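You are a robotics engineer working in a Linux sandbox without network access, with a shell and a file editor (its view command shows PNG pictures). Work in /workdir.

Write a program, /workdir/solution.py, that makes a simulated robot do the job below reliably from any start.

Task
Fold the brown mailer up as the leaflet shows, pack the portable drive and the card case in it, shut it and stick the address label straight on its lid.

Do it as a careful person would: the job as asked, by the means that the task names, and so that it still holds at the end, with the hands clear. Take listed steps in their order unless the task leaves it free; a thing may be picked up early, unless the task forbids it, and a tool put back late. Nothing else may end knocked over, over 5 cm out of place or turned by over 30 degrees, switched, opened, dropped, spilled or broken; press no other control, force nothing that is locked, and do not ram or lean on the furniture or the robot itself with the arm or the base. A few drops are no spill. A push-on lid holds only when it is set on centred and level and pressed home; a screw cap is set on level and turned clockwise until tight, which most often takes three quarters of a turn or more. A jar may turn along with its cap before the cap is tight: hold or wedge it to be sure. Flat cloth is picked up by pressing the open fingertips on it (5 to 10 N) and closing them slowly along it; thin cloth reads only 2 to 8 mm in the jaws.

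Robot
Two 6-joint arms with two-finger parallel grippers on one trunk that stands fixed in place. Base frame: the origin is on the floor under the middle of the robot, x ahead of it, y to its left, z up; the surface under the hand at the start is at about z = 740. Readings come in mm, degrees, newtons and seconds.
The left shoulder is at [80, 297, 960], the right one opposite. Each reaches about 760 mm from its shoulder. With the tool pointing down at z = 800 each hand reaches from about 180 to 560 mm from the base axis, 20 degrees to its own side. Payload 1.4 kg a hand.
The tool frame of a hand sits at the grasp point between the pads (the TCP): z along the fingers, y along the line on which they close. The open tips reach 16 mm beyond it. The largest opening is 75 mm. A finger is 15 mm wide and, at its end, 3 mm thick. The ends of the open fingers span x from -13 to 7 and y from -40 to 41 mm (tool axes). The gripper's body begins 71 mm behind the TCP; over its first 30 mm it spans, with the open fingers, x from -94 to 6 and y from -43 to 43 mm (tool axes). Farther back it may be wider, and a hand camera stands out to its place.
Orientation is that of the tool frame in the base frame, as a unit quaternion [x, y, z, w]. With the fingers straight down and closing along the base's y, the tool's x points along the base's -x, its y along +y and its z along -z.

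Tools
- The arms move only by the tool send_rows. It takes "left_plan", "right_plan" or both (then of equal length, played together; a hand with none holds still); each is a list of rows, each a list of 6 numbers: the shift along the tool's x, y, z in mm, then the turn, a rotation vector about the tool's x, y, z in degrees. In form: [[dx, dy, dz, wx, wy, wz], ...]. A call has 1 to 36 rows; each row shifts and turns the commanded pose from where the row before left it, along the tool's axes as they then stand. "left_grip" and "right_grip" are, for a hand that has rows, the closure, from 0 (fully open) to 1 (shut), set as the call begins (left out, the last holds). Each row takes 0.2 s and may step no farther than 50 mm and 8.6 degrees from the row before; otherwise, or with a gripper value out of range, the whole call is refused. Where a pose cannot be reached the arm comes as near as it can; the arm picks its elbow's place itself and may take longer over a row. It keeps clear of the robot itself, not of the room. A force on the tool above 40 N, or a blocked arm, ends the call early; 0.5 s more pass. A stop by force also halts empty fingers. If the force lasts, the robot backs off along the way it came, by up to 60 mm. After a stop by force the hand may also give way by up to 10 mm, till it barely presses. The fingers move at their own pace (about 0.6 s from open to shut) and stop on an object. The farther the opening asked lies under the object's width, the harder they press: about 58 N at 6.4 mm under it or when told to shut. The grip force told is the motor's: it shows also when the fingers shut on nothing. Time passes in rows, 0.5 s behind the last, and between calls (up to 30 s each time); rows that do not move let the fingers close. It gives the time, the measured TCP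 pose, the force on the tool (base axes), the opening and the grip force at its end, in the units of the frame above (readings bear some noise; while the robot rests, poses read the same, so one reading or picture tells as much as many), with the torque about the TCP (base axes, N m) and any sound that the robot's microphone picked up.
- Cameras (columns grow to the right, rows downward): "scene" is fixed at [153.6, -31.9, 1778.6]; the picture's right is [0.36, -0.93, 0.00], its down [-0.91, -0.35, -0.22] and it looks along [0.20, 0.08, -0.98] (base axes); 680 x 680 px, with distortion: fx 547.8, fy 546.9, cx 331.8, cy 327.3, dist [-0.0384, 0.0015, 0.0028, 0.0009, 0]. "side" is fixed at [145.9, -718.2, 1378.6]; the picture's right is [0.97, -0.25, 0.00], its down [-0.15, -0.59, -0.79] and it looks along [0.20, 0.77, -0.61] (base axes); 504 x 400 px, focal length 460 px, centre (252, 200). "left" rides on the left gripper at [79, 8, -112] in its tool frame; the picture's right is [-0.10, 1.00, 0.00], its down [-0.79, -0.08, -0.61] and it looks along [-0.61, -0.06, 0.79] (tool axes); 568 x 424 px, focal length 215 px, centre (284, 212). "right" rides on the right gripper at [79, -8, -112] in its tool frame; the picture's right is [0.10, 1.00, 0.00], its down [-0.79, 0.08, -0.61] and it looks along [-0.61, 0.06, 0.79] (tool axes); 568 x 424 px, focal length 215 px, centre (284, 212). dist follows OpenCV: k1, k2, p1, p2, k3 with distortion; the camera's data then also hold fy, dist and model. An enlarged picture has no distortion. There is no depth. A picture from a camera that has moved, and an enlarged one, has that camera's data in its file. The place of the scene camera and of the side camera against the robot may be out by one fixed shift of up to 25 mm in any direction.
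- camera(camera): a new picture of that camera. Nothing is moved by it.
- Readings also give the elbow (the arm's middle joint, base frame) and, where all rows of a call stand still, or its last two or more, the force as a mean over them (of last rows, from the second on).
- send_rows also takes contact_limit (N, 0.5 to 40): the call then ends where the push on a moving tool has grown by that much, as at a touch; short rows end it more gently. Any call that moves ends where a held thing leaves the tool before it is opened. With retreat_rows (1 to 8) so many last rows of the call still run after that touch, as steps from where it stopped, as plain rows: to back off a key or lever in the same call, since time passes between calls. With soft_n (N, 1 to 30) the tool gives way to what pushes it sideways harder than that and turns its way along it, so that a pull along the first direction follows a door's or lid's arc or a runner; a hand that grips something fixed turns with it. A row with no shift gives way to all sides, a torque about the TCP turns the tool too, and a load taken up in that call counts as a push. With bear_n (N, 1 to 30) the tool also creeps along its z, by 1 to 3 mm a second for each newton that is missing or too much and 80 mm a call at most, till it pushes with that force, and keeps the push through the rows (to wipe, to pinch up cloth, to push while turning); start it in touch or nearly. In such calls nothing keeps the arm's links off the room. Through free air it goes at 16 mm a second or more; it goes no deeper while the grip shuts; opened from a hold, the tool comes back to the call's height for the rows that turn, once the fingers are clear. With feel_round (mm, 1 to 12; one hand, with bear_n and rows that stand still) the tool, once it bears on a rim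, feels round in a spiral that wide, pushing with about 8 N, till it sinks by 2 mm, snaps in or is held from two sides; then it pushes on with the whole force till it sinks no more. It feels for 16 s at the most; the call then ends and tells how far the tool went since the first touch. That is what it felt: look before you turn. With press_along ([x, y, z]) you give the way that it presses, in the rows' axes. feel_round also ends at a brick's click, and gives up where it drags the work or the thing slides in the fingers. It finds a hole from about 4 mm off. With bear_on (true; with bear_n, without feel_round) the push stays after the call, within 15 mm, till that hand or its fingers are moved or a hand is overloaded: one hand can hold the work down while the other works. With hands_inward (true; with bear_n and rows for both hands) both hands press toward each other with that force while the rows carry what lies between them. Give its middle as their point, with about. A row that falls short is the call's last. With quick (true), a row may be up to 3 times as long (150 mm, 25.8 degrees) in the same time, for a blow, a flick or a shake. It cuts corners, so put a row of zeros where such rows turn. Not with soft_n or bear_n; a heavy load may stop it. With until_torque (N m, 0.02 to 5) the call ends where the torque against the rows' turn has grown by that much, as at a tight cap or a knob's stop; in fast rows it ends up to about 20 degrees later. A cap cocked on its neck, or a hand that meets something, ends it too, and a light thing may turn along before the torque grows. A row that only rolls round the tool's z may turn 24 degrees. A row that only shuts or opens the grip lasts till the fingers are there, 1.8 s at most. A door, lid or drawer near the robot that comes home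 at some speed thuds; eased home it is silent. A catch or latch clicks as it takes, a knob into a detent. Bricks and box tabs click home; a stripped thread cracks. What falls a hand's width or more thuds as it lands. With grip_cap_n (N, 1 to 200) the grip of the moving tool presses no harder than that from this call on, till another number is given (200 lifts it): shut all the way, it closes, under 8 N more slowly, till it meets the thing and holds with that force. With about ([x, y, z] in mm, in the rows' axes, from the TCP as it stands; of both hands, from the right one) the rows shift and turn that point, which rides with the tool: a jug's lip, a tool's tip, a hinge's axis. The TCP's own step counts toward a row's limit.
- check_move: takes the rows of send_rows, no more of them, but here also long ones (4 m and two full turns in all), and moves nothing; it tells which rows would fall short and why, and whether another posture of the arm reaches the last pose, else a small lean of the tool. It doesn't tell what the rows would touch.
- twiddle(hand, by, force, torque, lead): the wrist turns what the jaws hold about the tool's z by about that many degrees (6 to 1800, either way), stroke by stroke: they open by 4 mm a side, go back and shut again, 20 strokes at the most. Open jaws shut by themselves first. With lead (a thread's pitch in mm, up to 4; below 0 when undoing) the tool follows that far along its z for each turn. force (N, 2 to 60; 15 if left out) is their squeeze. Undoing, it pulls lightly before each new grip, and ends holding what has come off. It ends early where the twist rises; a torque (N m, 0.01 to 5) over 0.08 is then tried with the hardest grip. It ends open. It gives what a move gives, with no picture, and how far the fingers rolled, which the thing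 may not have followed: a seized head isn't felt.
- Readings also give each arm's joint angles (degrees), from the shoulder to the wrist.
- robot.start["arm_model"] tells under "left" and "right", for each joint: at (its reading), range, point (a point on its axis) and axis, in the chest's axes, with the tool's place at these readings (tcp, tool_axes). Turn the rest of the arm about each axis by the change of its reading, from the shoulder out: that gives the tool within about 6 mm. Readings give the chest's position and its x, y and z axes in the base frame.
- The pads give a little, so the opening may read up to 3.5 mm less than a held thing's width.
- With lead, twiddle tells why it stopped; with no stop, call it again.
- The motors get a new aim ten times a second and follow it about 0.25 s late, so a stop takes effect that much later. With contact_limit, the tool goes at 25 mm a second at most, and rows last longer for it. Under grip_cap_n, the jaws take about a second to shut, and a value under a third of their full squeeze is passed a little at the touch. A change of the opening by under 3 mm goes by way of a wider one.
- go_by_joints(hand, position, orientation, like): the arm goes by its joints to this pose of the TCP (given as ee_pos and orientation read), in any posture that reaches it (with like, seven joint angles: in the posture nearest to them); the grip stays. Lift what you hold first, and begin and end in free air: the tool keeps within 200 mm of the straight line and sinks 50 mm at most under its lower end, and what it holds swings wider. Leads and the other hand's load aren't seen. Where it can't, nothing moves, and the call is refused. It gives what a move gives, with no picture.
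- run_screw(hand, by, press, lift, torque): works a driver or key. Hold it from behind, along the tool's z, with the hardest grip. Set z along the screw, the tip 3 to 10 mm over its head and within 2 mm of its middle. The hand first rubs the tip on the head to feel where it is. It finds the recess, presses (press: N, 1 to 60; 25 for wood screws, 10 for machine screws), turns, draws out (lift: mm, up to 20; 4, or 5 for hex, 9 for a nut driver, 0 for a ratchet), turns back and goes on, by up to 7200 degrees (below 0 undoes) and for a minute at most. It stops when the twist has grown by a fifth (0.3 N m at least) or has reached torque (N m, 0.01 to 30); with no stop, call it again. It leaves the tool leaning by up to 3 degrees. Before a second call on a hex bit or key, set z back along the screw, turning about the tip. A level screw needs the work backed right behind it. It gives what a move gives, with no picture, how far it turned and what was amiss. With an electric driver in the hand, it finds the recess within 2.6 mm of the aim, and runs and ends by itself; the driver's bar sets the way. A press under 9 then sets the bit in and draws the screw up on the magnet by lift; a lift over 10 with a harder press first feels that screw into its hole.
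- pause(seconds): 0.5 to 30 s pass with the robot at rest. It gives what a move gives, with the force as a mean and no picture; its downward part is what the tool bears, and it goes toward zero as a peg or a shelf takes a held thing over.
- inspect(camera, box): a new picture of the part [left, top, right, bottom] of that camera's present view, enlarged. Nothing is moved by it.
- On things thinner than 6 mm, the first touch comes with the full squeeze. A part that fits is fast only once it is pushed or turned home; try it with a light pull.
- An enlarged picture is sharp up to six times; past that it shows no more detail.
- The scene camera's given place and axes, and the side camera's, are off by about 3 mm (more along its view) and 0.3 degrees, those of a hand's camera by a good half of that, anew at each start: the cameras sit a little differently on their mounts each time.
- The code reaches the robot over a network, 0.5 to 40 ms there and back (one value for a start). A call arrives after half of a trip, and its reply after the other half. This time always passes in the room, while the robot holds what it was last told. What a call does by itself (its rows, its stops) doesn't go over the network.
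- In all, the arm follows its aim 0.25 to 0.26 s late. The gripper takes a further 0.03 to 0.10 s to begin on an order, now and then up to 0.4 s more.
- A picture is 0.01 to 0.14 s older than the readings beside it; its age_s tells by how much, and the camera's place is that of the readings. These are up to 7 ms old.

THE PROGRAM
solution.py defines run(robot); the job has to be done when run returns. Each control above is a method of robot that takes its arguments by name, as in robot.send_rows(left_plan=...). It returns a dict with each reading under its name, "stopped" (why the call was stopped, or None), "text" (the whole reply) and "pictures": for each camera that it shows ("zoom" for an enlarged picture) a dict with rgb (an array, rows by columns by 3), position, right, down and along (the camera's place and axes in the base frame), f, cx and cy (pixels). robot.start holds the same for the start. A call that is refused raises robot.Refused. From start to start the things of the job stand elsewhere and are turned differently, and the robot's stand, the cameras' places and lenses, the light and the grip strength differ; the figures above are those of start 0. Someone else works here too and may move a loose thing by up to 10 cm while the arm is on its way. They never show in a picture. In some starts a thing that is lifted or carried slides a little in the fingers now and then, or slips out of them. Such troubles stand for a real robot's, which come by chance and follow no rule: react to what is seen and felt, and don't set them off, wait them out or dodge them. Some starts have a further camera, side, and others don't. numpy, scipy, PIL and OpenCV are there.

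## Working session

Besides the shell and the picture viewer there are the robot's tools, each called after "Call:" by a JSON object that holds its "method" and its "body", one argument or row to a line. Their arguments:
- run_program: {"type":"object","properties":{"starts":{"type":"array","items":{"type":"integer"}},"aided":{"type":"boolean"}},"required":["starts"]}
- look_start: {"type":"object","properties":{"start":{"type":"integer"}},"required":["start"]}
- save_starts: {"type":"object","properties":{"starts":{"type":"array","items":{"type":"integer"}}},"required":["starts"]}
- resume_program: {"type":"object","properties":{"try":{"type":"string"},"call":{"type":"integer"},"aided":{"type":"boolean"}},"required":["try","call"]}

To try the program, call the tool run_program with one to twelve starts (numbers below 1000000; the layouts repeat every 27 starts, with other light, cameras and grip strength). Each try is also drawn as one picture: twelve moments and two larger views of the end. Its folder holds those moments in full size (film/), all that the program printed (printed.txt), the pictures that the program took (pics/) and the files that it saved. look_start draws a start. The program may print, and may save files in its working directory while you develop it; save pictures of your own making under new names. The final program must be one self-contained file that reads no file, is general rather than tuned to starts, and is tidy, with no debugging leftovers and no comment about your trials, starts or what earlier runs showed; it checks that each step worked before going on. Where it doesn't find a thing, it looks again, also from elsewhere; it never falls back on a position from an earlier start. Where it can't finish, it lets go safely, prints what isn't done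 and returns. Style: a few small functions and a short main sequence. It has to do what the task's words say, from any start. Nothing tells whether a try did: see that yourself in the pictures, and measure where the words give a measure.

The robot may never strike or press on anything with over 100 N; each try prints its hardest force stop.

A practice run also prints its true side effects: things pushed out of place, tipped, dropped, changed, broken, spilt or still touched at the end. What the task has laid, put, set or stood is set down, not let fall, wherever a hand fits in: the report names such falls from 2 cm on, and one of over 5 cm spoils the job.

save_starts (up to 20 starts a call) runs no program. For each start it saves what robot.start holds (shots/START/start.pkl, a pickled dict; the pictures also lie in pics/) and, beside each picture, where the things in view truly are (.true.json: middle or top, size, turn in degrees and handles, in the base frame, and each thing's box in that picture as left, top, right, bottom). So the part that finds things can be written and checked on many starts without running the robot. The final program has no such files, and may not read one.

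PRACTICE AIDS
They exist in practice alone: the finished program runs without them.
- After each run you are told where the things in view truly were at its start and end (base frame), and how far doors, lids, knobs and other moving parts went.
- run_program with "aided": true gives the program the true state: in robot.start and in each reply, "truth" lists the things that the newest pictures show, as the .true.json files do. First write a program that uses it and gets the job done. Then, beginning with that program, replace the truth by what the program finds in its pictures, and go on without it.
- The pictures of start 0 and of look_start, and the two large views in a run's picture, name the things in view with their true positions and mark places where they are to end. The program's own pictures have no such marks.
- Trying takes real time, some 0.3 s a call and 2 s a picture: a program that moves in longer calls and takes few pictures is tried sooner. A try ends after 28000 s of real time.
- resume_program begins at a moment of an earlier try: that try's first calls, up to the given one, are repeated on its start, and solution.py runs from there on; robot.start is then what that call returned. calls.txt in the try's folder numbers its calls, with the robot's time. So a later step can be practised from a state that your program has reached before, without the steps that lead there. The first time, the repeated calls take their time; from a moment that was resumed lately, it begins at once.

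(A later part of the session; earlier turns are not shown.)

```bash
cd /workdir; cat dev/f_fold.py
```

```text
# ---------------------------------------------------------------- folding the walls

def fold(rig, name, least, action, *outcomes):
    """Repeats an action on a crease till it is seen to rest at this angle at least. The outcomes are the likely angles.
    For a crease on one side, the action is told the side."""
    panel, *side = [name] if isinstance(name, str) else name
    for _ in range(TRIES + 2):
        if rig.angles[name] >= least:
            return
        attempt(rig, action, *side)
        see(rig, *outcomes, {name: rig.angles[name]}, moved=8, crease=name)
    need(rig.angles[name] >= least - 6, f"the mailer's {panel} crease springs back", Beaten)


def scoop(rig, s, x, crease, edge, push):
    """Bends a flat flap up: one pad, nearly upright, slides along the table to its edge, pushes on it and takes it along."""
    length = edge - crease
    lean, _ = roomiest((-20, -25, -30, -35, -40), lambda lean: elbow(s, [rig.at(s, x, edge - 30, 20, 0, lean, 7)]), 66)

    def pad(angle, out=0.0, up=0.0):
        place = (x, crease + length * cosd(angle) + out, length * sind(angle) + up)
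        return rig.at(s, *place, 0, lean, 7) @ pose((0, -30 * s, 0))

    rig.move({s: [unstretched(s, pad(0, 30, 100)), pad(0, 6, 50), pad(0, 6, 20)]}, grip=1 - 60 / 75)
    level = (rig.touch(s, pad(0, 6, 2)) - pad(0, 6))[2, 3]; say(rig, s, 'touched', pad(0, 0, level))
    counter = {-s: [rig.bearing(-s, PRESS + 1, (0, -push / 2))]}
    rig.move({s: [rig.pushing(s, pad(0, 0, level), (0, -push, -6))], **counter}, step=8); say(rig, s, 'at edge', pad(0, 0, level))
    for angle, step in ((0, 1.5), (2, 1.5), (4, 1.5), (7, 2), (12, 3), (20, 3.5), (30, 3.5), (40, 3.5), (50, 3.5)):
        T = pad(angle, 0, level)
        rig.move({s: [rig.pushing(s, T, (0, -push, 2 * (angle > 5) - angle / 12))]}, step=step); say(rig, s, str(angle), T)
        if np.linalg.norm(rig.short(s, T)[:2]) > 1.6 * push:
            break
    rig.move({s: [pad(max(angle, 20)), pad(40, 20), pad(40, 30, 20), unstretched(s, pad(10, 30, 90))], -s: [rig.bearing(-s, PRESS)]}, step=15)


def lift_wing(rig, s):
    """Bends a wing of the lid up; the left one is the handle for raising the front and the back wall."""
    bring(rig, "flat")
    hold_down(rig, -s, 180, 35, -40, -28, 26)
    scoop(rig, s, 195, WING, 141, 15)
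    let_up(rig, -s)


def tipped_panels(tipped, back, wing):
    """The panels' poses while the blank is tipped up round the front wall's crease."""
    poses = folded({"back": back, ("wing", 1): wing})
    return {name: about(vec(-DEPTH, 0, HALF), -Y * tipped) @ T for name, T in poses.items()}


def on_wing(rig, tipped, back, wing, swivel):
    """The pose that holds the left wing at these angles; the pads swivel on it, so that the arm can follow."""
    T = rig.mailer @ tipped_panels(tipped, back, wing)["wing", 1] @ beside_card(1, (197, 117, HALF), swivel)
    return rig.within_reach(1, T, T[:3, 1], 3)


def beside_card(s, point, swivel):
    """A tool pose in a flat panel's frame: the pads parallel to the card, the fingers coming in from side s."""
    return pose(point, turn(Z * swivel * s) @ turn(-X * 90 * s) @ DOWN)


def wing_stage(back, most=38):
    """How the wing is held while the back wall stands at this angle."""
    backs = (0, 15, 30, 45, 60, 75, 90, 105, 120, 135, 150, 160)
    wing = np.interp(back, backs, (38, 34, 32, 28, 22, 12, 0, -10, -15, -22, -30, -30))
    return 0, back, min(wing, most), np.interp(back, backs, (22, 15, 8, -2, -15, -27, -37, -38, -38, -38, -40, -34))


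def carry_wing(rig, stages):
    rig.move({1: [on_wing(rig, *stage) for stage in stages]}, step=20)


def swing_wing(rig, stages, forces):
    """Bends a wall's crease by the wing. The hand pushes harder where it lags, and gives way along the lid."""
    extra = out = 0.0
    for stage, force in zip(stages, forces):
        along, _, across = tipped_panels(*stage[:3])["lid"][:3, :3].T
        T = on_wing(rig, *stage)
        rig.move({1: [rig.pushing(1, pose(rig.mailer[:3, :3] @ along * out) @ T, (force + extra) * across)]}, step=14); say(rig, 1, '%.0f %.0f push %.1f out %.1f' % (*stage[:2], force + extra, out), T)
        extra = np.clip(extra + 0.12 * rig.short(1, T) @ rig.mailer[:3, :3] @ across, -force, 2.5)
        out += 0.3 * (rig.felt(1) @ along - 1.5)


def pinch_wing(rig):
    """Comes at the wing's edge with open jaws and shuts them. Returns the back wall's angle."""
    back, wing = rig.angles["back"] + rig.angles["lid"] / 2, rig.angles["wing", 1]
    if back < 20:
        T = raised(on_wing(rig, *wing_stage(0)) @ pose((0, -7, 0)), 3)
        slope = max(wing - 20, 0)
        beside = pose(rig.mailer[:3, :3] @ vec(0, cosd(slope), sind(slope)) * 50) @ T
    else:
        along, T = (on_wing(rig, 0, back, angle, wing_stage(back)[3]) for angle in (wing, wing + 15))
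        T = pose(along[:3, 3], T[:3, :3])
        beside = rig.within_reach(1, pose(-45 * along[:3, 2]) @ T, T[:3, 1], 3)
    rig.move({1: [raised(beside, 60 * (back < 20)), beside]}, grip=0.6 if back < 20 else 0.45)
    rig.move({1: [T]}, step=10); tr(rig, 1, 'at wing')
    rig.grip(1, 1, force=15); say(rig, 1, 'pinched')
    return back


def leave_wing(rig):
    rig.move({1: [rig.aimed(1) @ pose((0, -7, 0))]}, step=2, grip=0.6)
    rig.move({1: [rig.aimed(1) @ pose((0, 0, -60))]}, step=20)


def tip_front(rig):
    """Starts the front wall's crease: the wall is pinned, and the rest of the blank is tipped up by the wing."""
    fold(rig, ("wing", 1), 14, lift_wing, {("wing", 1): 30}, {("wing", 1): 15})
    bring(rig, "flat")
    hold_down(rig, -1, -83, 20, -90, -8, 15)
    pinch_wing(rig)
    swing_wing(rig, ((10, 0, 36, 20), (22, 0, 34, 14), (35, 0, 32, 7), (48, 0, 31, -1), (60, 0, 30, -9)), [1] * 5); tr(rig, -1, 'tipped')
    dwell(rig, 6)
    carry_wing(rig, ((45, 0, 32, 4), (28, 0, 35, 16)))
    let_up(rig, -1, 80)
    carry_wing(rig, ((14, 0, 36, 16), (0, 3, 38, 16)))
    leave_wing(rig)


def lift_back(rig):
    """Starts the back wall's crease, with the floor pinned."""
    if rig.angles["back"] < 20:
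        fold(rig, ("wing", 1), 14, lift_wing, {("wing", 1): 30}, {("wing", 1): 15})
    hold_down(rig, -1, -20, 45, -90, -16, 20)
    backs = np.linspace(pinch_wing(rig), 98, 7)[[1, 2, 3, 4, 5, 6, 6]]
    swing_wing(rig, [wing_stage(back) for back in backs], backs / 30); tr(rig, -1, 'up')
    dwell(rig, 10)
    carry_wing(rig, [wing_stage(back, 14) for back in (85, 65, 54)])
    leave_wing(rig)
    let_up(rig, -1)


def set_back(rig):
    """Takes the back wall over as far as it goes and holds it there."""
    bring(rig, "walls")
    hold_down(rig, -1, 0, 208, -90, 0, 21, grip=0)
    backs = np.linspace(pinch_wing(rig), 148, 8)[[1, 2, 3, 4, 5, 6, 7, 7]]
    swing_wing(rig, [wing_stage(back, 18) for back in backs], (backs - rig.angles["back"]) / 22); tr(rig, -1, 'over')
    dwell(rig, 30)
    carry_wing(rig, [wing_stage(back) for back in (135, 120, 105, 92)])
    leave_wing(rig)
    let_up(rig, -1)


def set_front(rig):
    """Pushes the front wall over as far as it goes and holds it there."""
    def finger(angle, force):
        lean = np.clip(angle - 100, -25, -12)
        face = max(lean + 98, angle)
        outward = vec(-sind(angle), 0, -cosd(angle))
        tip = vec(-DEPTH - 62 * cosd(angle), y, 62 * sind(angle) + HALF) + 13 * vec(cosd(face), 0, -sind(face))
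        return rig.pushing(1, rig.at(1, *(tip + 3.5 * outward), -90, lean, 33), -force * outward - 2 * Z * (force > 4))

    y, pin = (35, (28, 50, -110, 5, 33)) if rig.angles["back"] < 65 else (-20, (27, 86, -100, -12, 38))
    bring(rig, "walls")
    hold_down(rig, -1, *pin)
    go(rig, 1, (-110, 120, 130, -80, -15, 25), (-140, y, 90, -90, -20, 33), (-135, y, 13, -90, -25, 33), grip=1)
    way = ((25, 0), (45, 4), (60, 5), (75, 5), (90, 5), (110, 6), (130, 7), (148, 10))
    rig.move({1: [finger(*stage) for stage in way],
              -1: [rig.bearing(-1, PRESS, (-0.6 * force * sind(angle), 0)) for angle, force in way]}, step=8); tr(rig, -1, 'over')
    dwell(rig, 30)
    rig.move({1: [finger(*stage) for stage in ((130, 4), (110, 2), (85, 0))], -1: [rig.bearing(-1, PRESS)]}, step=12)
    go(rig, 1, (-90, y, 55, -90, -20, 33), (-90, y + 60, 130, -90, -15, 25))
    let_up(rig, -1)


def raise_walls(rig):
    fold(rig, "front", 17, tip_front, {"front": 27, ("wing", 1): 35, "back": 0})
    fold(rig, "back", 38, lift_back, {"back": 50, "lid": 2, ("wing", 1): 15})
    for least in (82, 78):
        fold(rig, "front", least, set_front, {"front": 86, ("front ear", 1): -5, ("front ear", -1): -5})
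        fold(rig, "back", least - 2, set_back, {"back": 84, "lid": 2, ("wing", 1): 3})


def pin_floor(rig, s):
    hold_down(rig, s, -5, 48, 0, -30, 5)


def turn_ear(rig, s, name, most=135):
    """Pushes an ear in beyond square and holds it there. The fingertip keeps low, or the wall would lean in and dig the ear
    into the side flap; in the end it sinks, which keeps the wall up."""
    way = 1 if name == "back ear" else -1

    def finger(angle, height=13):
        T = folded({**rig.angles, (name, s): angle})[name, s]
        late = np.clip((angle - 90) / 45, 0, 1)
        lean = vec(48, -42, 33) + late * vec(7, -5, -11) if way > 0 else vec(-90, -12, 46) + late * vec(0, 6, 0)
        tip = apply(T, (way * (DEPTH + height), s * (EAR + 46), -3)) * (1, s, 1)
        return rig.pushing(s, rig.at(s, *tip, *lean), T[:3, 2] * (1, s, 1) * 1.5 * (angle > 10))

    bring(rig, "walls" if s > 0 else "right side")
    pin_floor(rig, -s)
    outward = pose(rig.mailer[:3, 1] * 45 * s)
    start = min(rig.angles[name, s] - 22, 50)
    T = finger(start, 15)
    rig.move({s: [raised(outward @ T, 105), raised(outward @ T, 25), T]}, grip=1)
    stages = np.linspace(start, most, 8)[1:]
    rig.move({s: [finger(angle, np.interp(angle, (0, 55, 70, most), (15, 21, 21, 13))) for angle in stages]}, step=8); tr(rig, -s, 'over')
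    dwell(rig, 25)
    rig.move({s: [finger(110), finger(85), finger(60), raised(outward @ finger(60), 100)]}, step=15)
    let_up(rig, -s)


def turn_ears(rig, sides=(1, -1)):
    for s, wall in product(sides, ("back", "front")):
        ear = wall + " ear"
        fold(rig, (ear, s), 77, partial(turn_ear, name=ear), {(ear, s): 82, wall: rig.angles[wall]})


SWEEP = ((208, 22, -15, 50), (200, 45, -18, 50), (184, 72, -25, 45), (153, 98, -35, 38), (116, 111, -44, 30))
ROLL = ((88, 58, 28, 7), (90, 50, 20, 6), (92, 41, 10, 4), (95, 32, 0, 2))


def curl_side(rig, s):
    bring(rig, "walls" if s > 0 else "right side")
    pin_floor(rig, -s)
    scoop(rig, s, 0, 165, 228.3, 13)
    let_up(rig, -s)


def sweep_side(rig, s):
    """The shut fingers slide under the curled end of a side flap and swing it upright."""
    go(rig, s, (10, 245, 70, 0, -15, 50), (10, 245, 25, 0, -15, 50), grip=1, grip_cap_n=200)
    level = apply(rig.touch(s, rig.at(s, 10, 245, 4, 0, -15, 50)), TIP)[2] - TABLE
    go(rig, s, (10, 245, level + 3, 0, -15, 50), (10, 213, level + 3, 0, -15, 50), step=8)
    for i, (y, z, back, out) in enumerate(SWEEP):
        go(rig, s, (10 + 5 * i, y, z, 0, back, out), step=12)


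def roll_side(rig, s):
    """One finger rolls the flap over and down into the box while the other backs the outer wall.
    It presses near the creases, so that both of them bend. A flap that is half rolled is met lower down."""
    def jaws(y, z, lean, force):
        return rig.pushing(s, rig.at(s, 30, y, z, 0, -46, lean), -force * Z)

    if rig.angles["outer", s] + rig.angles["top", s] < 55:
        sweep_side(rig, s); tr(rig, s, 'swept')
        way = ((104, 96, 30, 0), (84, 79, 30, 1))
    else:
        rig.move({s: [jaws(215, 110, 45, 0), jaws(190, 68, 50, 0)]}, grip=1 - 54 / 75)
        way = ((130, 72, 45, 0), (102, 74, 35, 1))
    rig.move({s: [jaws(*stage) for stage in (*way, (87, 68, 30, 4))]}, step=7, grip=1 - 54 / 75)
    rig.grip(s, 1 - 28 / 75); tr(rig, s, 'narrowed')
    let_up(rig, -s)
    go(rig, -s, READY)
    for stage in ROLL:
        rig.move({s: [jaws(*stage)]}, step=4); say(rig, s, str(stage))
        need(rig.load(s) < 20 and apply(rig.where(s), TIP)[2] < TABLE + stage[1] + 17, "an inner wall jams on the ears")


def latch_side(rig, s):
    """The bar between the jaws presses the double wall down; the jaws, loose and gently shut by turns,
    guide its tabs into the floor."""
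    clicks = rig.clicks
    rig.rests[s] = rig.at(s, 30, 95, 20, 0, -48, -3), BAR
    rig.grip(s, 1 - 13 / 75)
    for again in range(5):
        rig.move({s: [raised(rig.rests[s][0], 5)]}, step=4)
        if again:
            rig.grip(s, 1, force=7)
        for force in range(12, 45, 5):
            rig.move({s: [rig.bearing(s, force)]}, step=4)
            if rig.load(s) > 25 or rig.clicks > clicks:
                break
        dwell(rig, 3); tr(rig, -s, 'held %d' % force)
        rig.grip(s, 1 - 13 / 75)
        dwell(rig, 6)
        if rig.clicks > clicks:
            break
    rig.move({s: [rig.bearing(s, 0)]}, step=10)
    rig.grip(s, 0.6)
    let_up(rig, s)
    need(rig.clicks > clicks, "an inner wall's tabs do not click home")


def close_side(rig, s):
    if rig.angles["outer", s] < 15:
        turn_ears(rig, [s])
        fold(rig, ("inner", s), 10, curl_side, {("inner", s): 18})
    bring(rig, "walls" if s > 0 else "right side", slack=25)
    pin_floor(rig, -s)
    roll_side(rig, s)
    latch_side(rig, s)


def close_sides(rig):
    for s in (-1, 1):
        closed = {("outer", s): 90, ("top", s): 81, ("inner", s): 99, ("front ear", s): 90, ("back ear", s): 90}
        sprung = {("outer", s): 47, ("top", s): 32, ("inner", s): 34}
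        fold(rig, ("outer", s), 82, close_side, closed, sprung)
```

```bash
cd /workdir; cat dev/g_lid.py dev/h_main.py dev/z_dev.py
```

```text
# ---------------------------------------------------------------- packing

BESIDE_BOX = (-40, 230, 130, 0, -28, 0)


def inside_box(rig, thing):
    """Looks into the box. Tells whether the thing lies there."""
    slot = rig.mailer @ pose((*SLOTS[thing], 0))
    if abs(apply(inv(rig.mailer) @ rig.where(1), TIP)[1]) > WIDTH:
        go(rig, 1, BESIDE_BOX)
    for lean in (-15, -28):
        go(rig, 1, (-25, SLOTS[thing][1], 105, 0, lean, 0), grip=0)
        view = rig.view(1)
        view.hide([apply(rig.mailer @ folded(rig.angles)["front"], PANELS["front"][3])], 2)
        share, place = find_block(view, thing, (*slot[:2, 3], heading_of(slot)), (30, 50, 24), 2.5); say(rig, thing, 'in box', share, place)
        if share > FOUND:
            return True
    see(rig)
    locate_loose(rig, thing)
    return np.all(np.abs(apply(inv(rig.mailer), (*rig.places[thing][:2], 0))[:2]) < (DEPTH - 15, WIDTH - 20))


def put_in(rig, thing):
    goal = rig.mailer @ pose((*SLOTS[thing], 0))

    def way_in(end):
        shifts = ((-44, 230 - SLOTS[thing][1], 35), (-35, 175 - SLOTS[thing][1], 85), (-15, 0, 85), (-8, 0, 55), (0, 0, 22))
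        return [pose(rig.mailer[:3, :3] @ shift) @ end for shift in shifts]

    go(rig, 1, BESIDE_BOX)
    if way_for(rig, [rig.places[thing]], PACKING_LEANS)[1] < EASY:
        set_aside(rig, thing)
    carry(rig, thing, (*goal[:2, 3], heading_of(goal)), PACKING_LEANS, way_in)


def pack(rig):
    bring(rig, "packing", slack=9)
    for thing in SLOTS:
        for _ in range(TRIES):
            attempt(rig, put_in, thing)
            if inside_box(rig, thing):
                break
        else:
            raise Stuck(f"the {thing} cannot be put in")
    rig.packed = True
    see(rig)


# ---------------------------------------------------------------- the lid

LID_END = 244.6
BY_BOX = (-50, 125, 130, -45, -22, 15)


def lid_slope(rig):
    return 180 - rig.angles["back"] - rig.angles["lid"]


def pin_load(rig, s):
    """Holds the box down by what is packed in it."""
    go(rig, s, BY_BOX)
    hold_down(rig, s, *PINS[s], height=20, force=16)


def leave_load(rig, s):
    let_up(rig, s)
    go(rig, s, BY_BOX)


def bend_flap(rig):
    """Pinches the tuck flap by its corner and turns it over while the lid leans back."""
    def held(slope, flap, out=0.0):
        T = folded({**rig.angles, "lid": 180 - rig.angles["back"] - slope, "flap": flap})["flap"]
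        return rig.mailer @ T @ beside_card(1, (LID_END + 38, 62, HALF), -48) @ pose((0, 0, -out))

    bring(rig, "lid")
    pin_load(rig, -1)
    slope, flap = lid_slope(rig), rig.angles["flap"]
    rig.move({1: [rig.at(1, 40, 190, 235, -90, 0, 35), held(slope, flap, 50)]}, grip=0.5)
    rig.move({1: [held(slope, flap)]}, step=12)
    rig.grip(1, 1, force=45); say(rig, 1, 'pinched')
    rig.move({1: [held(*stage) for stage in ((102, max(25, flap)), (112, 55), (120, 85), (124, 116))]}, step=10); tr(rig, -1, 'bent')
    rig.move({1: [held(*stage) for stage in ((110, 85), (97, 64), (84, 56), (90, 56))]}, step=15)
    rig.grip(1, 0.6)
    rig.move({1: [held(90, 56, 70), rig.at(1, 20, 230, 230, -80, 0, 30)]}, step=20)
    go(rig, 1, READY)
    leave_load(rig, -1)


def crimp_wing(rig, s):
    """One finger pushes a wing round its crease, with a wide swing since the lid gives way;
    then the jaws squeeze the fold till it has set beyond square."""
    def jaws(ahead, beyond, opening=52.0, force=0.0):
        lid = rig.mailer @ folded(rig.angles)["lid"]
        tip = vec(182, (WING + beyond) * s, HALF + ahead - opening / 2)
        push = force * unit(vec(0, -ahead * s, max(beyond, 0) + 1e-3))
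        T = rig.within_reach(s, lid @ beside_card(s, tip, -28) @ pose(-TIP), Z, 12)
        return rig.pushing(s, T, (inv(rig.mailer) @ lid)[:3, :3] @ push * (1, s, 1))

    bring(rig, "lid")
    pin_load(rig, -s)
    rig.move({s: [jaws(-18, 78), jaws(-20, 40)]}, grip=1 - 52 / 75, grip_cap_n=200)
    swing = ((22, 38, 1.5), (43, 30, 2.5), (48, 15, 3.5), (43, -4, 4))
    rig.move({s: [jaws(ahead, beyond, force=force) for ahead, beyond, force in swing]}, step=8)
    rig.move({s: [jaws(35, -17, 40, 4)]}, step=3, grip=1 - 40 / 75)
    for opening in (29, 18, 8):
        rig.move({s: [jaws(opening - 4, -24, opening)]}, step=3, grip=1 - opening / 75)
    dwell(rig, 20); tr(rig, s, 'squeezed')
    rig.move({s: [jaws(35, -15, 42), jaws(35, 15, 42), jaws(35, 15, 42) @ pose((0, 0, -60))]}, step=8, grip=1 - 42 / 75)
    go(rig, s, READY)
    leave_load(rig, -s)


def fold_lid(rig):
    fold(rig, "flap", 48, bend_flap, {"flap": 57, "lid": 0, "back": rig.angles["back"]})
    for s in HAND:
        fold(rig, ("wing", s), 88, crimp_wing, {("wing", s): 97, "lid": 0, "back": rig.angles["back"]})


def back_stop(rig, s):
    """Plants the fingertips on the table behind the box."""
    go(rig, s, (85, 160, 70, 0, 0, 35), (88, 28, 25, 0, 4, 39), (75, 28, 20, 0, 7, 39), grip=1, step=25)
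    rig.rests[s] = rig.touch(s, rig.at(s, 73, 28, 3, 0, 7, 39)), TIP
    rig.move({s: [rig.bearing(s, 15)]}, step=12)
    confirm(rig, -s)


def on_lid(rig, slope, flap, below):
    """The left hand's aim at which one fingertip holds the tuck flap at this angle, so far below its crease,
    and the other one lies on the lid."""
    poses = folded({**rig.angles, "lid": 180 - rig.angles["back"] - slope, "flap": flap})
    tilt = min(slope - np.degrees(np.arcsin((below * sind(flap) + HALF) / 46)), 10)
    tip = apply(poses["flap"], (LID_END + below, -22, 0)) + 4.5 * Z
    T = about(tip, Y * tilt) @ hand(tip[0] + 23, tip[1], tip[2], -90, 0, 38 + 0.25 * slope)
    spring = (flap - rig.angles["flap"]) / 6 * np.clip((below - 16) / 14, 0, 1)
    return rig.pushing(1, rig.mailer @ T, spring * poses["flap"][:3, 2] + 1.5 * poses["lid"][:3, 2])


def dab(rig, places, force):
    """Presses straight down on the shut lid with the left hand's fingertips, at one place after another."""
    def finger(x, y):
        return rig.at(1, x, y, HEIGHT + 3, 0, -20, 28)

    rig.move({1: [raised(finger(*places[0]), 60), raised(finger(*places[0]), 25)]}, grip=1, grip_cap_n=200)
    level = (rig.touch(1, finger(*places[0]), start=15) - finger(*places[0]))[2, 3]
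    for i, place in enumerate(places):
        T = raised(finger(*place), level)
        way = [raised(rig.rests[1][0], 7), raised(T, 7)] if i else []
        rig.rests[1] = T, TIP
        rig.move({1: way + [rig.bearing(1, force)]}, step=6, wait=2)


def tuck_lid(rig):
    """Brings the lid down while a fingertip curls its flap in behind the front wall."""
    bring(rig, "lid")
    back_stop(rig, -1)
    rest = rig.angles["flap"]
    T = on_lid(rig, lid_slope(rig), rest, 30)
    go(rig, 1, (30, 200, 225, -90, 0, 50), grip=1 - 46 / 75)
    rig.move({1: [raised(T, 25), T]}, step=15)
    way = ((75, rest + 4, 30), (58, rest + 8, 30), (47, rest + 13, 30), (41, 88, 30), (36, 104, 30), (29, 106, 30),
           (22, 106, 30), (14, 100, 28), (8, 88, 16), (3, 86, 6), (-3, 86, -4))
    for stage in (stage for stage in way if stage[0] < lid_slope(rig)):
        rig.move({1: [on_lid(rig, *stage)]}, step=6); say(rig, 1, str(stage))
        need(rig.load(1) < 20 or stage[0] < 5, "the lid jams on the box")
    dwell(rig, 20); tr(rig, -1, 'shut')
    rig.move({1: [raised(rig.aimed(1), 60)]}, step=5)
    go(rig, 1, READY)
    let_up(rig, -1, 20)
    go(rig, -1, (88, 28, 25, 0, 4, 39), (85, 160, 70, 0, 0, 35))


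def shut(rig):
    closed = {"lid": 88, "back": 90, "flap": 90, ("wing", 1): 92, ("wing", -1): 92}
    fold(rig, "lid", 78, tuck_lid, closed, {"lid": 45, "back": 88, "flap": 60})
    dab(rig, [(-40, 0)], 9)
    dwell(rig, 10)
    let_up(rig, 1, 60)
    see(rig, closed)
    need(lid_slope(rig) < 6, "the lid does not stay down")


# ---------------------------------------------------------------- the label

LABEL_SPOT = pose((0, -20, HEIGHT + 3.5))
PEEL = ((-10, 6), (-25, 30), (-35, 75))


def push(rig, goal):
    """Pushes the shut box along by its front wall."""
    go(rig, 1, (-90, 0, 110, 0, -12, 0), (-88, 0, 46, 0, -22, 0), grip=0)
    rig.move({1: [rig.at(1, -74, 0, 46, 0, -24, 0), goal @ hand(-70, 0, 46, 0, -30, 0)]}, step=8); say(rig, 1, 'pushed')
    rig.move({1: [goal @ hand(-95, 0, 48, 0, -30, 0), goal @ hand(-90, 0, 120, 0, -15, 0)]}, step=15)
    rig.mean[FAULTS["mailer"]] = *goal[:2, 3], heading_of(goal)


def on_label(L, way, ahead=0.0, up=0.0):
    """The right hand, nearly level, on the near edge of a label that lies at L; or so far from there."""
    pitch, swivel = way
    return L @ pose((ahead - 29, 0, up), turn(Y * pitch) @ turn(Z * swivel) @ np.stack([Y, Z, X], 1)) @ pose(-TIP)


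def label_pose(rig):
    return raised(on_table(*rig.places["label"]), THINGS["label"][0][3])


def label_shows(rig, place, spans, lift=0.0, cameras=(-1, "scene")):
    """The best sighting of the label near a place, and how clear it is."""
    return max((find_block(rig.view(camera, vec(*place[:2], TABLE + 70), 150), "label", place, spans, lift)
                for camera in cameras), key=first)


def label_way(rig):
    """A way to hold the label that the arm can keep from the feeder to the lid."""
    steps = [(label_pose(rig), step) for step in ((-40, 3), (0, 0), *PEEL)]
    steps += [(rig.mailer @ LABEL_SPOT, step) for step in ((14, 55), (1, 5), (-46, 25))]
    return roomiest([(pitch, swivel) for pitch in (28, 35, 42) for swivel in (20, 10, 0, 30, -10, -20)],
                    lambda way: rig.room(-1, [on_label(L, way, *step) for L, step in steps]))[0]


def take_label(rig, way):
    """Pinches the edge that stands out from the feeder and peels the label off."""
    rig.move({-1: [rig.within_reach(-1, unstretched(-1, label_pose(rig) @ hand(-70, 0, 80, 0, -15, 0)))]}, grip=0)
    share, place = label_shows(rig, rig.places["label"], (110, 110, 24), cameras=[-1]); say(rig, 'label', -1, share, place)
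    need(share > FOUND, "the label is not where it was seen")
    rig.places["label"] = place
    L = label_pose(rig)
    rig.move({-1: [on_label(L, way, -40, 60)]}, grip=0.6)
    rig.reach(-1, on_label(L, way, -40, 3))
    rig.reach(-1, on_label(L, way), step=8); tr(rig, -1, 'round label')
    rig.grip(-1, 1, force=20)
    rig.move({-1: [on_label(L, way, *step) for step in PEEL]}, step=5)
    share, _ = label_shows(rig, place, (0, 0, 0), cameras=[-1]); say(rig, 'label', 'left on feeder', share, _)
    need(share < 0.7, "the label has stayed on its feeder")


def lay_label(rig, way):
    """Lets the label's far edge down on the lid and rolls the rest after it. The other hand pins it
    while the jaws slide off, and then presses it on strip by strip."""
    L = rig.mailer @ LABEL_SPOT
    rig.move({-1: [on_label(L, way, 0, 100)]}, step=20, carrying=True)
    rig.reach(-1, on_label(L, way, 14, 55), step=20, carrying=True); tr(rig, 1, 'hover')
    offset = rig.aimed(-1) @ inv(on_label(L, way, 14, 55))
    rig.move({-1: [offset @ on_label(L, way, *step) for step in ((13, 42), (9, 32), (5, 21), (2, 11), (1, 5))]}, step=4); say(rig, -1, 'laid')
    dab(rig, [(25, -20)], 9); tr(rig, 1, 'pinned')
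    rig.move({-1: [offset @ on_label(L, way, 3, 7)]}, step=4, grip=1 - 6 / 75, wait=3)
    rig.move({-1: [offset @ on_label(L, way, *step) for step in ((-7, 8), (-16, 9), (-26, 11), (-46, 25))]}, step=3); tr(rig, 1, 'out')
    rig.move({-1: [on_label(L, way, -50, 70), rig.at(-1, *READY)]})
    let_up(rig, 1, 20)
    dab(rig, [(x, -20) for x in (28, 39, 17, 6, -6, -17, -28, -39)], 9)
    let_up(rig, 1, 60)


def stick_label(rig):
    bring(rig, "label", push, 25)
    for tries_left in range(TRIES, -1, -1):
        way = label_way(rig)
        if attempt(rig, take_label, way):
            break
        need(tries_left, "the label cannot be taken from its feeder")
        locate_loose(rig, "label")
    lay_label(rig, way)
    see(rig)
    spot = rig.mailer @ LABEL_SPOT
    share, place = label_shows(rig, (*spot[:2, 3], heading_of(spot)), (30, 30, 24), -9); say(rig, 'label', 'on lid', share, place - (*spot[:2, 3], heading_of(spot)))
    need(share > FOUND and abs(place[2] - heading_of(spot)) < 8, "the label does not lie straight on the lid")


# ---------------------------------------------------------------- the job

JOB = (("finding the things", survey), ("making room", clear_bench), ("raising the front and back walls", raise_walls),
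       ("turning the ears in", turn_ears), ("closing the side walls", close_sides), ("packing", pack),
       ("folding the lid's flap and wings", fold_lid), ("shutting the lid", shut), ("sticking the label on", stick_label))


def run(robot):
    rig = Rig(robot)
    for i, (_, step) in enumerate(JOB):
        try:
            step(rig)
        except (Stuck, Beaten) as reason:
            withdraw(rig)
            print(f"Stopped, as {reason}. Not done:", ", ".join(what for what, _ in JOB[i:]))
            return


# ================================================================ development harness
import sys, pickle, os, glob, time, traceback, builtins
np.set_printoptions(precision=1, suppress=True, linewidth=200)
LOGF=open('log.txt','w',buffering=1); T0=time.time()
def log(*a): builtins.print(*a,file=LOGF)
def print(*a): log('>>',*a); builtins.print(*a)
SHORT={'front wall':'front','back wall':'back','lid':'lid','tuck flap':'flap'}
for _s,_n in ((1,'left '),(-1,'right ')):
    SHORT.update({_n+'front ear':('front ear',_s),_n+'back ear':('back ear',_s),_n+'lid wing':('wing',_s),_n+'outer wall':('outer',_s),_n+'wall top':('top',_s),_n+'inner wall':('inner',_s)})
def nm(k): return k if isinstance(k,str) else ''.join(w[0] for w in k[0].split())+('L' if k[1]>0 else 'R')
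def caller():
    return '/'.join([f.name for f in traceback.extract_stack() if f.name in globals() and f.name not in ('run','attempt','fold','go','caller','log','say','tr','peek','report','dev_look','dev_see','see','confirm','dev_attempt','_attempt')][-2:])
class Counter:
    def __init__(s,robot,n=0): s.r=robot; s.n=n; s.start=robot.start; s.Refused=robot.Refused; s.truth={}; s.fresh={}
    def __getattr__(s,name):
        f=getattr(s.r,name)
        def call(**kw):
            r=f(**kw); s.n+=1
            for l in r.get('text','').split('\n'):
                if name not in ('camera','inspect') and not l.startswith(('time_s','left_','right_','chest','left joints allow','right joints allow','truth','stops so far')) and 'mean' not in l and l.strip(): log('  TXT',s.n,caller(),l[:200])
            if 'left_wrist_force' in r and max(np.linalg.norm(r[h+'_wrist_force']) for h in ('left','right'))>35: log('  F',s.n,caller(),*[np.round(r[h+'_wrist_force']).astype(int) for h in ('left','right')])
            if r.get('pictures'):
                for t in r.get('truth',[]): s.truth[t['name']]=t; s.fresh[t['name']]=t
            return r
        return call
def true_angles(d): return {SHORT[k[13:]]:t['now'] for k,t in d.items() if k[13:] in SHORT and 'now' in t}
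def report(rig,tag='',share=None):
    R=rig.robot; ta=true_angles(R.fresh); m=R.fresh.get('brown mailer'); R.fresh={}; last=R.__dict__.setdefault('last',{})
    wrong=lambda k: share is not None and k in ta and abs(ta[k]-rig.angles[k])>3.5
    keys=[k for k in ta if wrong(k) or abs(ta[k]-last.get(k,0))>2.5]; last.update({k:ta[k] for k in keys})
    log(R.n,tag,'' if share is None else 'q%.2f'%share,'' if not m else 'box %.0f %.0f %.0f err %.0f %.0f %.0f%s'%(*rig.mean[44:47],*(rig.mean[44:46]-m['centre'][:2]),wrap(rig.mean[46]-m['yaw']-90,180),' TILT%s'%m['tilt'] if m['tilt']>0 else ''),' '.join(('%s=%.0f(seen %.0f)'%(nm(k),ta[k],rig.angles[k]) if wrong(k) else '%s=%.0f'%(nm(k),ta[k])) for k in keys),'' if ta or share is None else ' '.join('%s~%.0f'%(nm(k),a) for k,a in rig.angles.items() if abs(a)>3))
def overlay(rig,v):
    im=v.rgb[...,::-1].astype(np.float32); im=np.clip(im*110/im.mean(),0,255).astype(np.uint8)
    poses=folded(rig.angles); T=inv(v.T)@rig.mailer
    for n,p in PANELS.items():
        P=apply(T@poses[n],p[3])
        if P[:,2].min()>10: cv2.polylines(im,[(np.clip(v.pixels(P),-5000,5000)*16).astype(np.int32)],True,(0,255,0),1,cv2.LINE_AA,4)
    cs,_=cv2.findContours((v.clear<.5).astype(np.uint8),cv2.RETR_LIST,cv2.CHAIN_APPROX_SIMPLE); cv2.drawContours(im,cs,-1,(0,0,255),1)
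    return im
def state(rig):
    d={k:v for k,v in rig.__dict__.items() if k not in ('robot','views')}; d['n']=rig.robot.n; d['truth']=rig.robot.truth; d['job']=globals().get('JOBI',0)
    d['scene']={k:(v.shape if k=='rgb' else v) for k,v in rig.scene.__dict__.items() if k not in ('log','warmth','light','clear')}; d['reply']={k:v for k,v in rig.reply.items() if k!='pictures'}
    return d
_view=Rig.view
def dev_view(rig,*a,**k):
    v=_view(rig,*a,**k); v.n=rig.robot.n
    if not globals().get('MOCK'):
        im=v.rgb[...,::-1].astype(np.float32); cv2.imwrite('r%04d_%s.jpg'%(v.n,v.camera),np.clip(im*110/im.mean(),0,255).astype(np.uint8))
    return v
Rig.view=dev_view
_look=Rig.look
def dev_look(rig,cameras,*a,**kw):
    before=pickle.dumps(state(rig)); ok=_look(rig,cameras,*a,**kw); ta=true_angles(rig.robot.fresh); m=rig.robot.fresh.get('brown mailer'); report(rig,'look '+caller(),rig.share)
    for v in rig.views: cv2.imwrite('o%04d_%s.jpg'%(v.n,v.camera),overlay(rig,v))
    if ta: pickle.dump(dict(before=before,a=a,kw=kw,ta=ta,m=m,caller=caller(),views=[{k:(cv2.imencode('.png',x)[1] if k=='rgb' else np.packbits(x>.5) if k=='clear' else x) for k,x in v.__dict__.items() if k not in ('log','warmth','light')} for v in rig.views]),open('look%04d.pkl'%rig.robot.n,'wb'))
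    return ok
Rig.look=dev_look
_see=see
def see(rig,*a,**k):
    _see(rig,*a,**k); ck(rig)
def peek(rig,tag='',cams=('scene',)):
    if globals().get('MOCK'): return
    for c in cams: rig.view(c,apply(rig.mailer,(20,0,40)),300)
    report(rig,tag)
def say(rig,s,tag='',*more):
    if isinstance(s,str):
        t=[t for k,t in rig.robot.truth.items() if s in k and k.count(' ')<2]
        return log(rig.robot.n,s,tag,'%.2f'%more[0],np.array(more[1]),'true',t and (t[0]['centre'],t[0]['yaw']))
    if globals().get('MOCK'): return
    v=hand_values(inv(rig.mailer)@rig.where(s))*[1,s,1,s,1,s]; a=hand_values(inv(rig.mailer)@rig.aimed(s))*[1,s,1,s,1,s]; I=lambda x:' '.join('%.0f'%y for y in x)
    if more: return log(rig.robot.n,' ',tag,'short','%.1f %.1f %.1f'%tuple(rig.short(s,more[0])@rig.mailer[:3,:3]*[1,s,1]),'F',I(rig.felt(s)),'other',I(rig.felt(-s)))
    log(rig.robot.n,tag,HAND[s][0],'at',I(v),'lag',I((a-v)[:3]),'F',I(rig.felt(s)),'w',rig.opening(s))
def tr(rig,s,tag):
    if globals().get('MOCK') or not TRACE: return
    peek(rig,'  %s F%s w%s'%(tag,[int(rig.load(k)) for k in HAND],[rig.opening(k) for k in HAND]),[s])
def ck(rig,name=None):
    if not globals().get('MOCK'): pickle.dump(state(rig),open('ck_%s.pkl'%(name or rig.robot.n),'wb'))
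def load_rig(robot):
    RESUME=None
    if robot.start.get('time_s',1)>0 and not globals().get('MOCK'):
        m=re.search(r'start(\d+)',os.getcwd()); RESUME=RESUMES[m[1]] if len(RESUMES)>1 else list(RESUMES.values())[0]
    if not RESUME:
        rig=Rig(Counter(robot)); rig.robot.truth={t['name']:t for t in robot.start.get('truth',[])}; return rig
    global JOBI
    d=pickle.load(open(RESUME,'rb')); JOBI=d.pop('job'); rig=Rig.__new__(Rig); rig.robot=Counter(robot,d.pop('n')); rig.robot.truth=d.pop('truth'); rig.__dict__.update(d); rig.rests={k:(T,TIP if (p==TIP).all() else BAR) for k,(T,p) in rig.rests.items()}
    rig.scene=View.__new__(View); rig.scene.__dict__.update(d['scene']); rig.scene.rgb=np.zeros(rig.scene.rgb,np.uint8); return rig
JOBI=0; FAILS=[0]
_withdraw=withdraw
def withdraw(rig):
    FAILS[0]+=1
    if FAILS[0]>MAXFAIL and not globals().get('MOCK'): raise Beaten('dev: too many failures')
    _withdraw(rig)
def run(robot):
    global JOBI
    rig=load_rig(robot)
    for JOBI in range(JOBI,min(len(JOB),UNTIL)):
        what,step=JOB[JOBI]; log('==',JOBI,what,rig.robot.n,'t=%.0f real %.0f cpu %.0f'%(rig.reply['time_s'],time.time()-T0,time.process_time())); ck(rig,'job%d'%JOBI)
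        try: step(rig)
        except (Stuck,Beaten) as reason: peek(rig,'end'); print('Not done:',what,reason,'call',rig.robot.n,'real %.0f'%(time.time()-T0)); return
    JOBI+=1; ck(rig,'job%d'%JOBI); print('done: calls %d t=%.0f real %.0f cpu %.0f'%(rig.robot.n,rig.reply['time_s'],time.time()-T0,time.process_time()))
```

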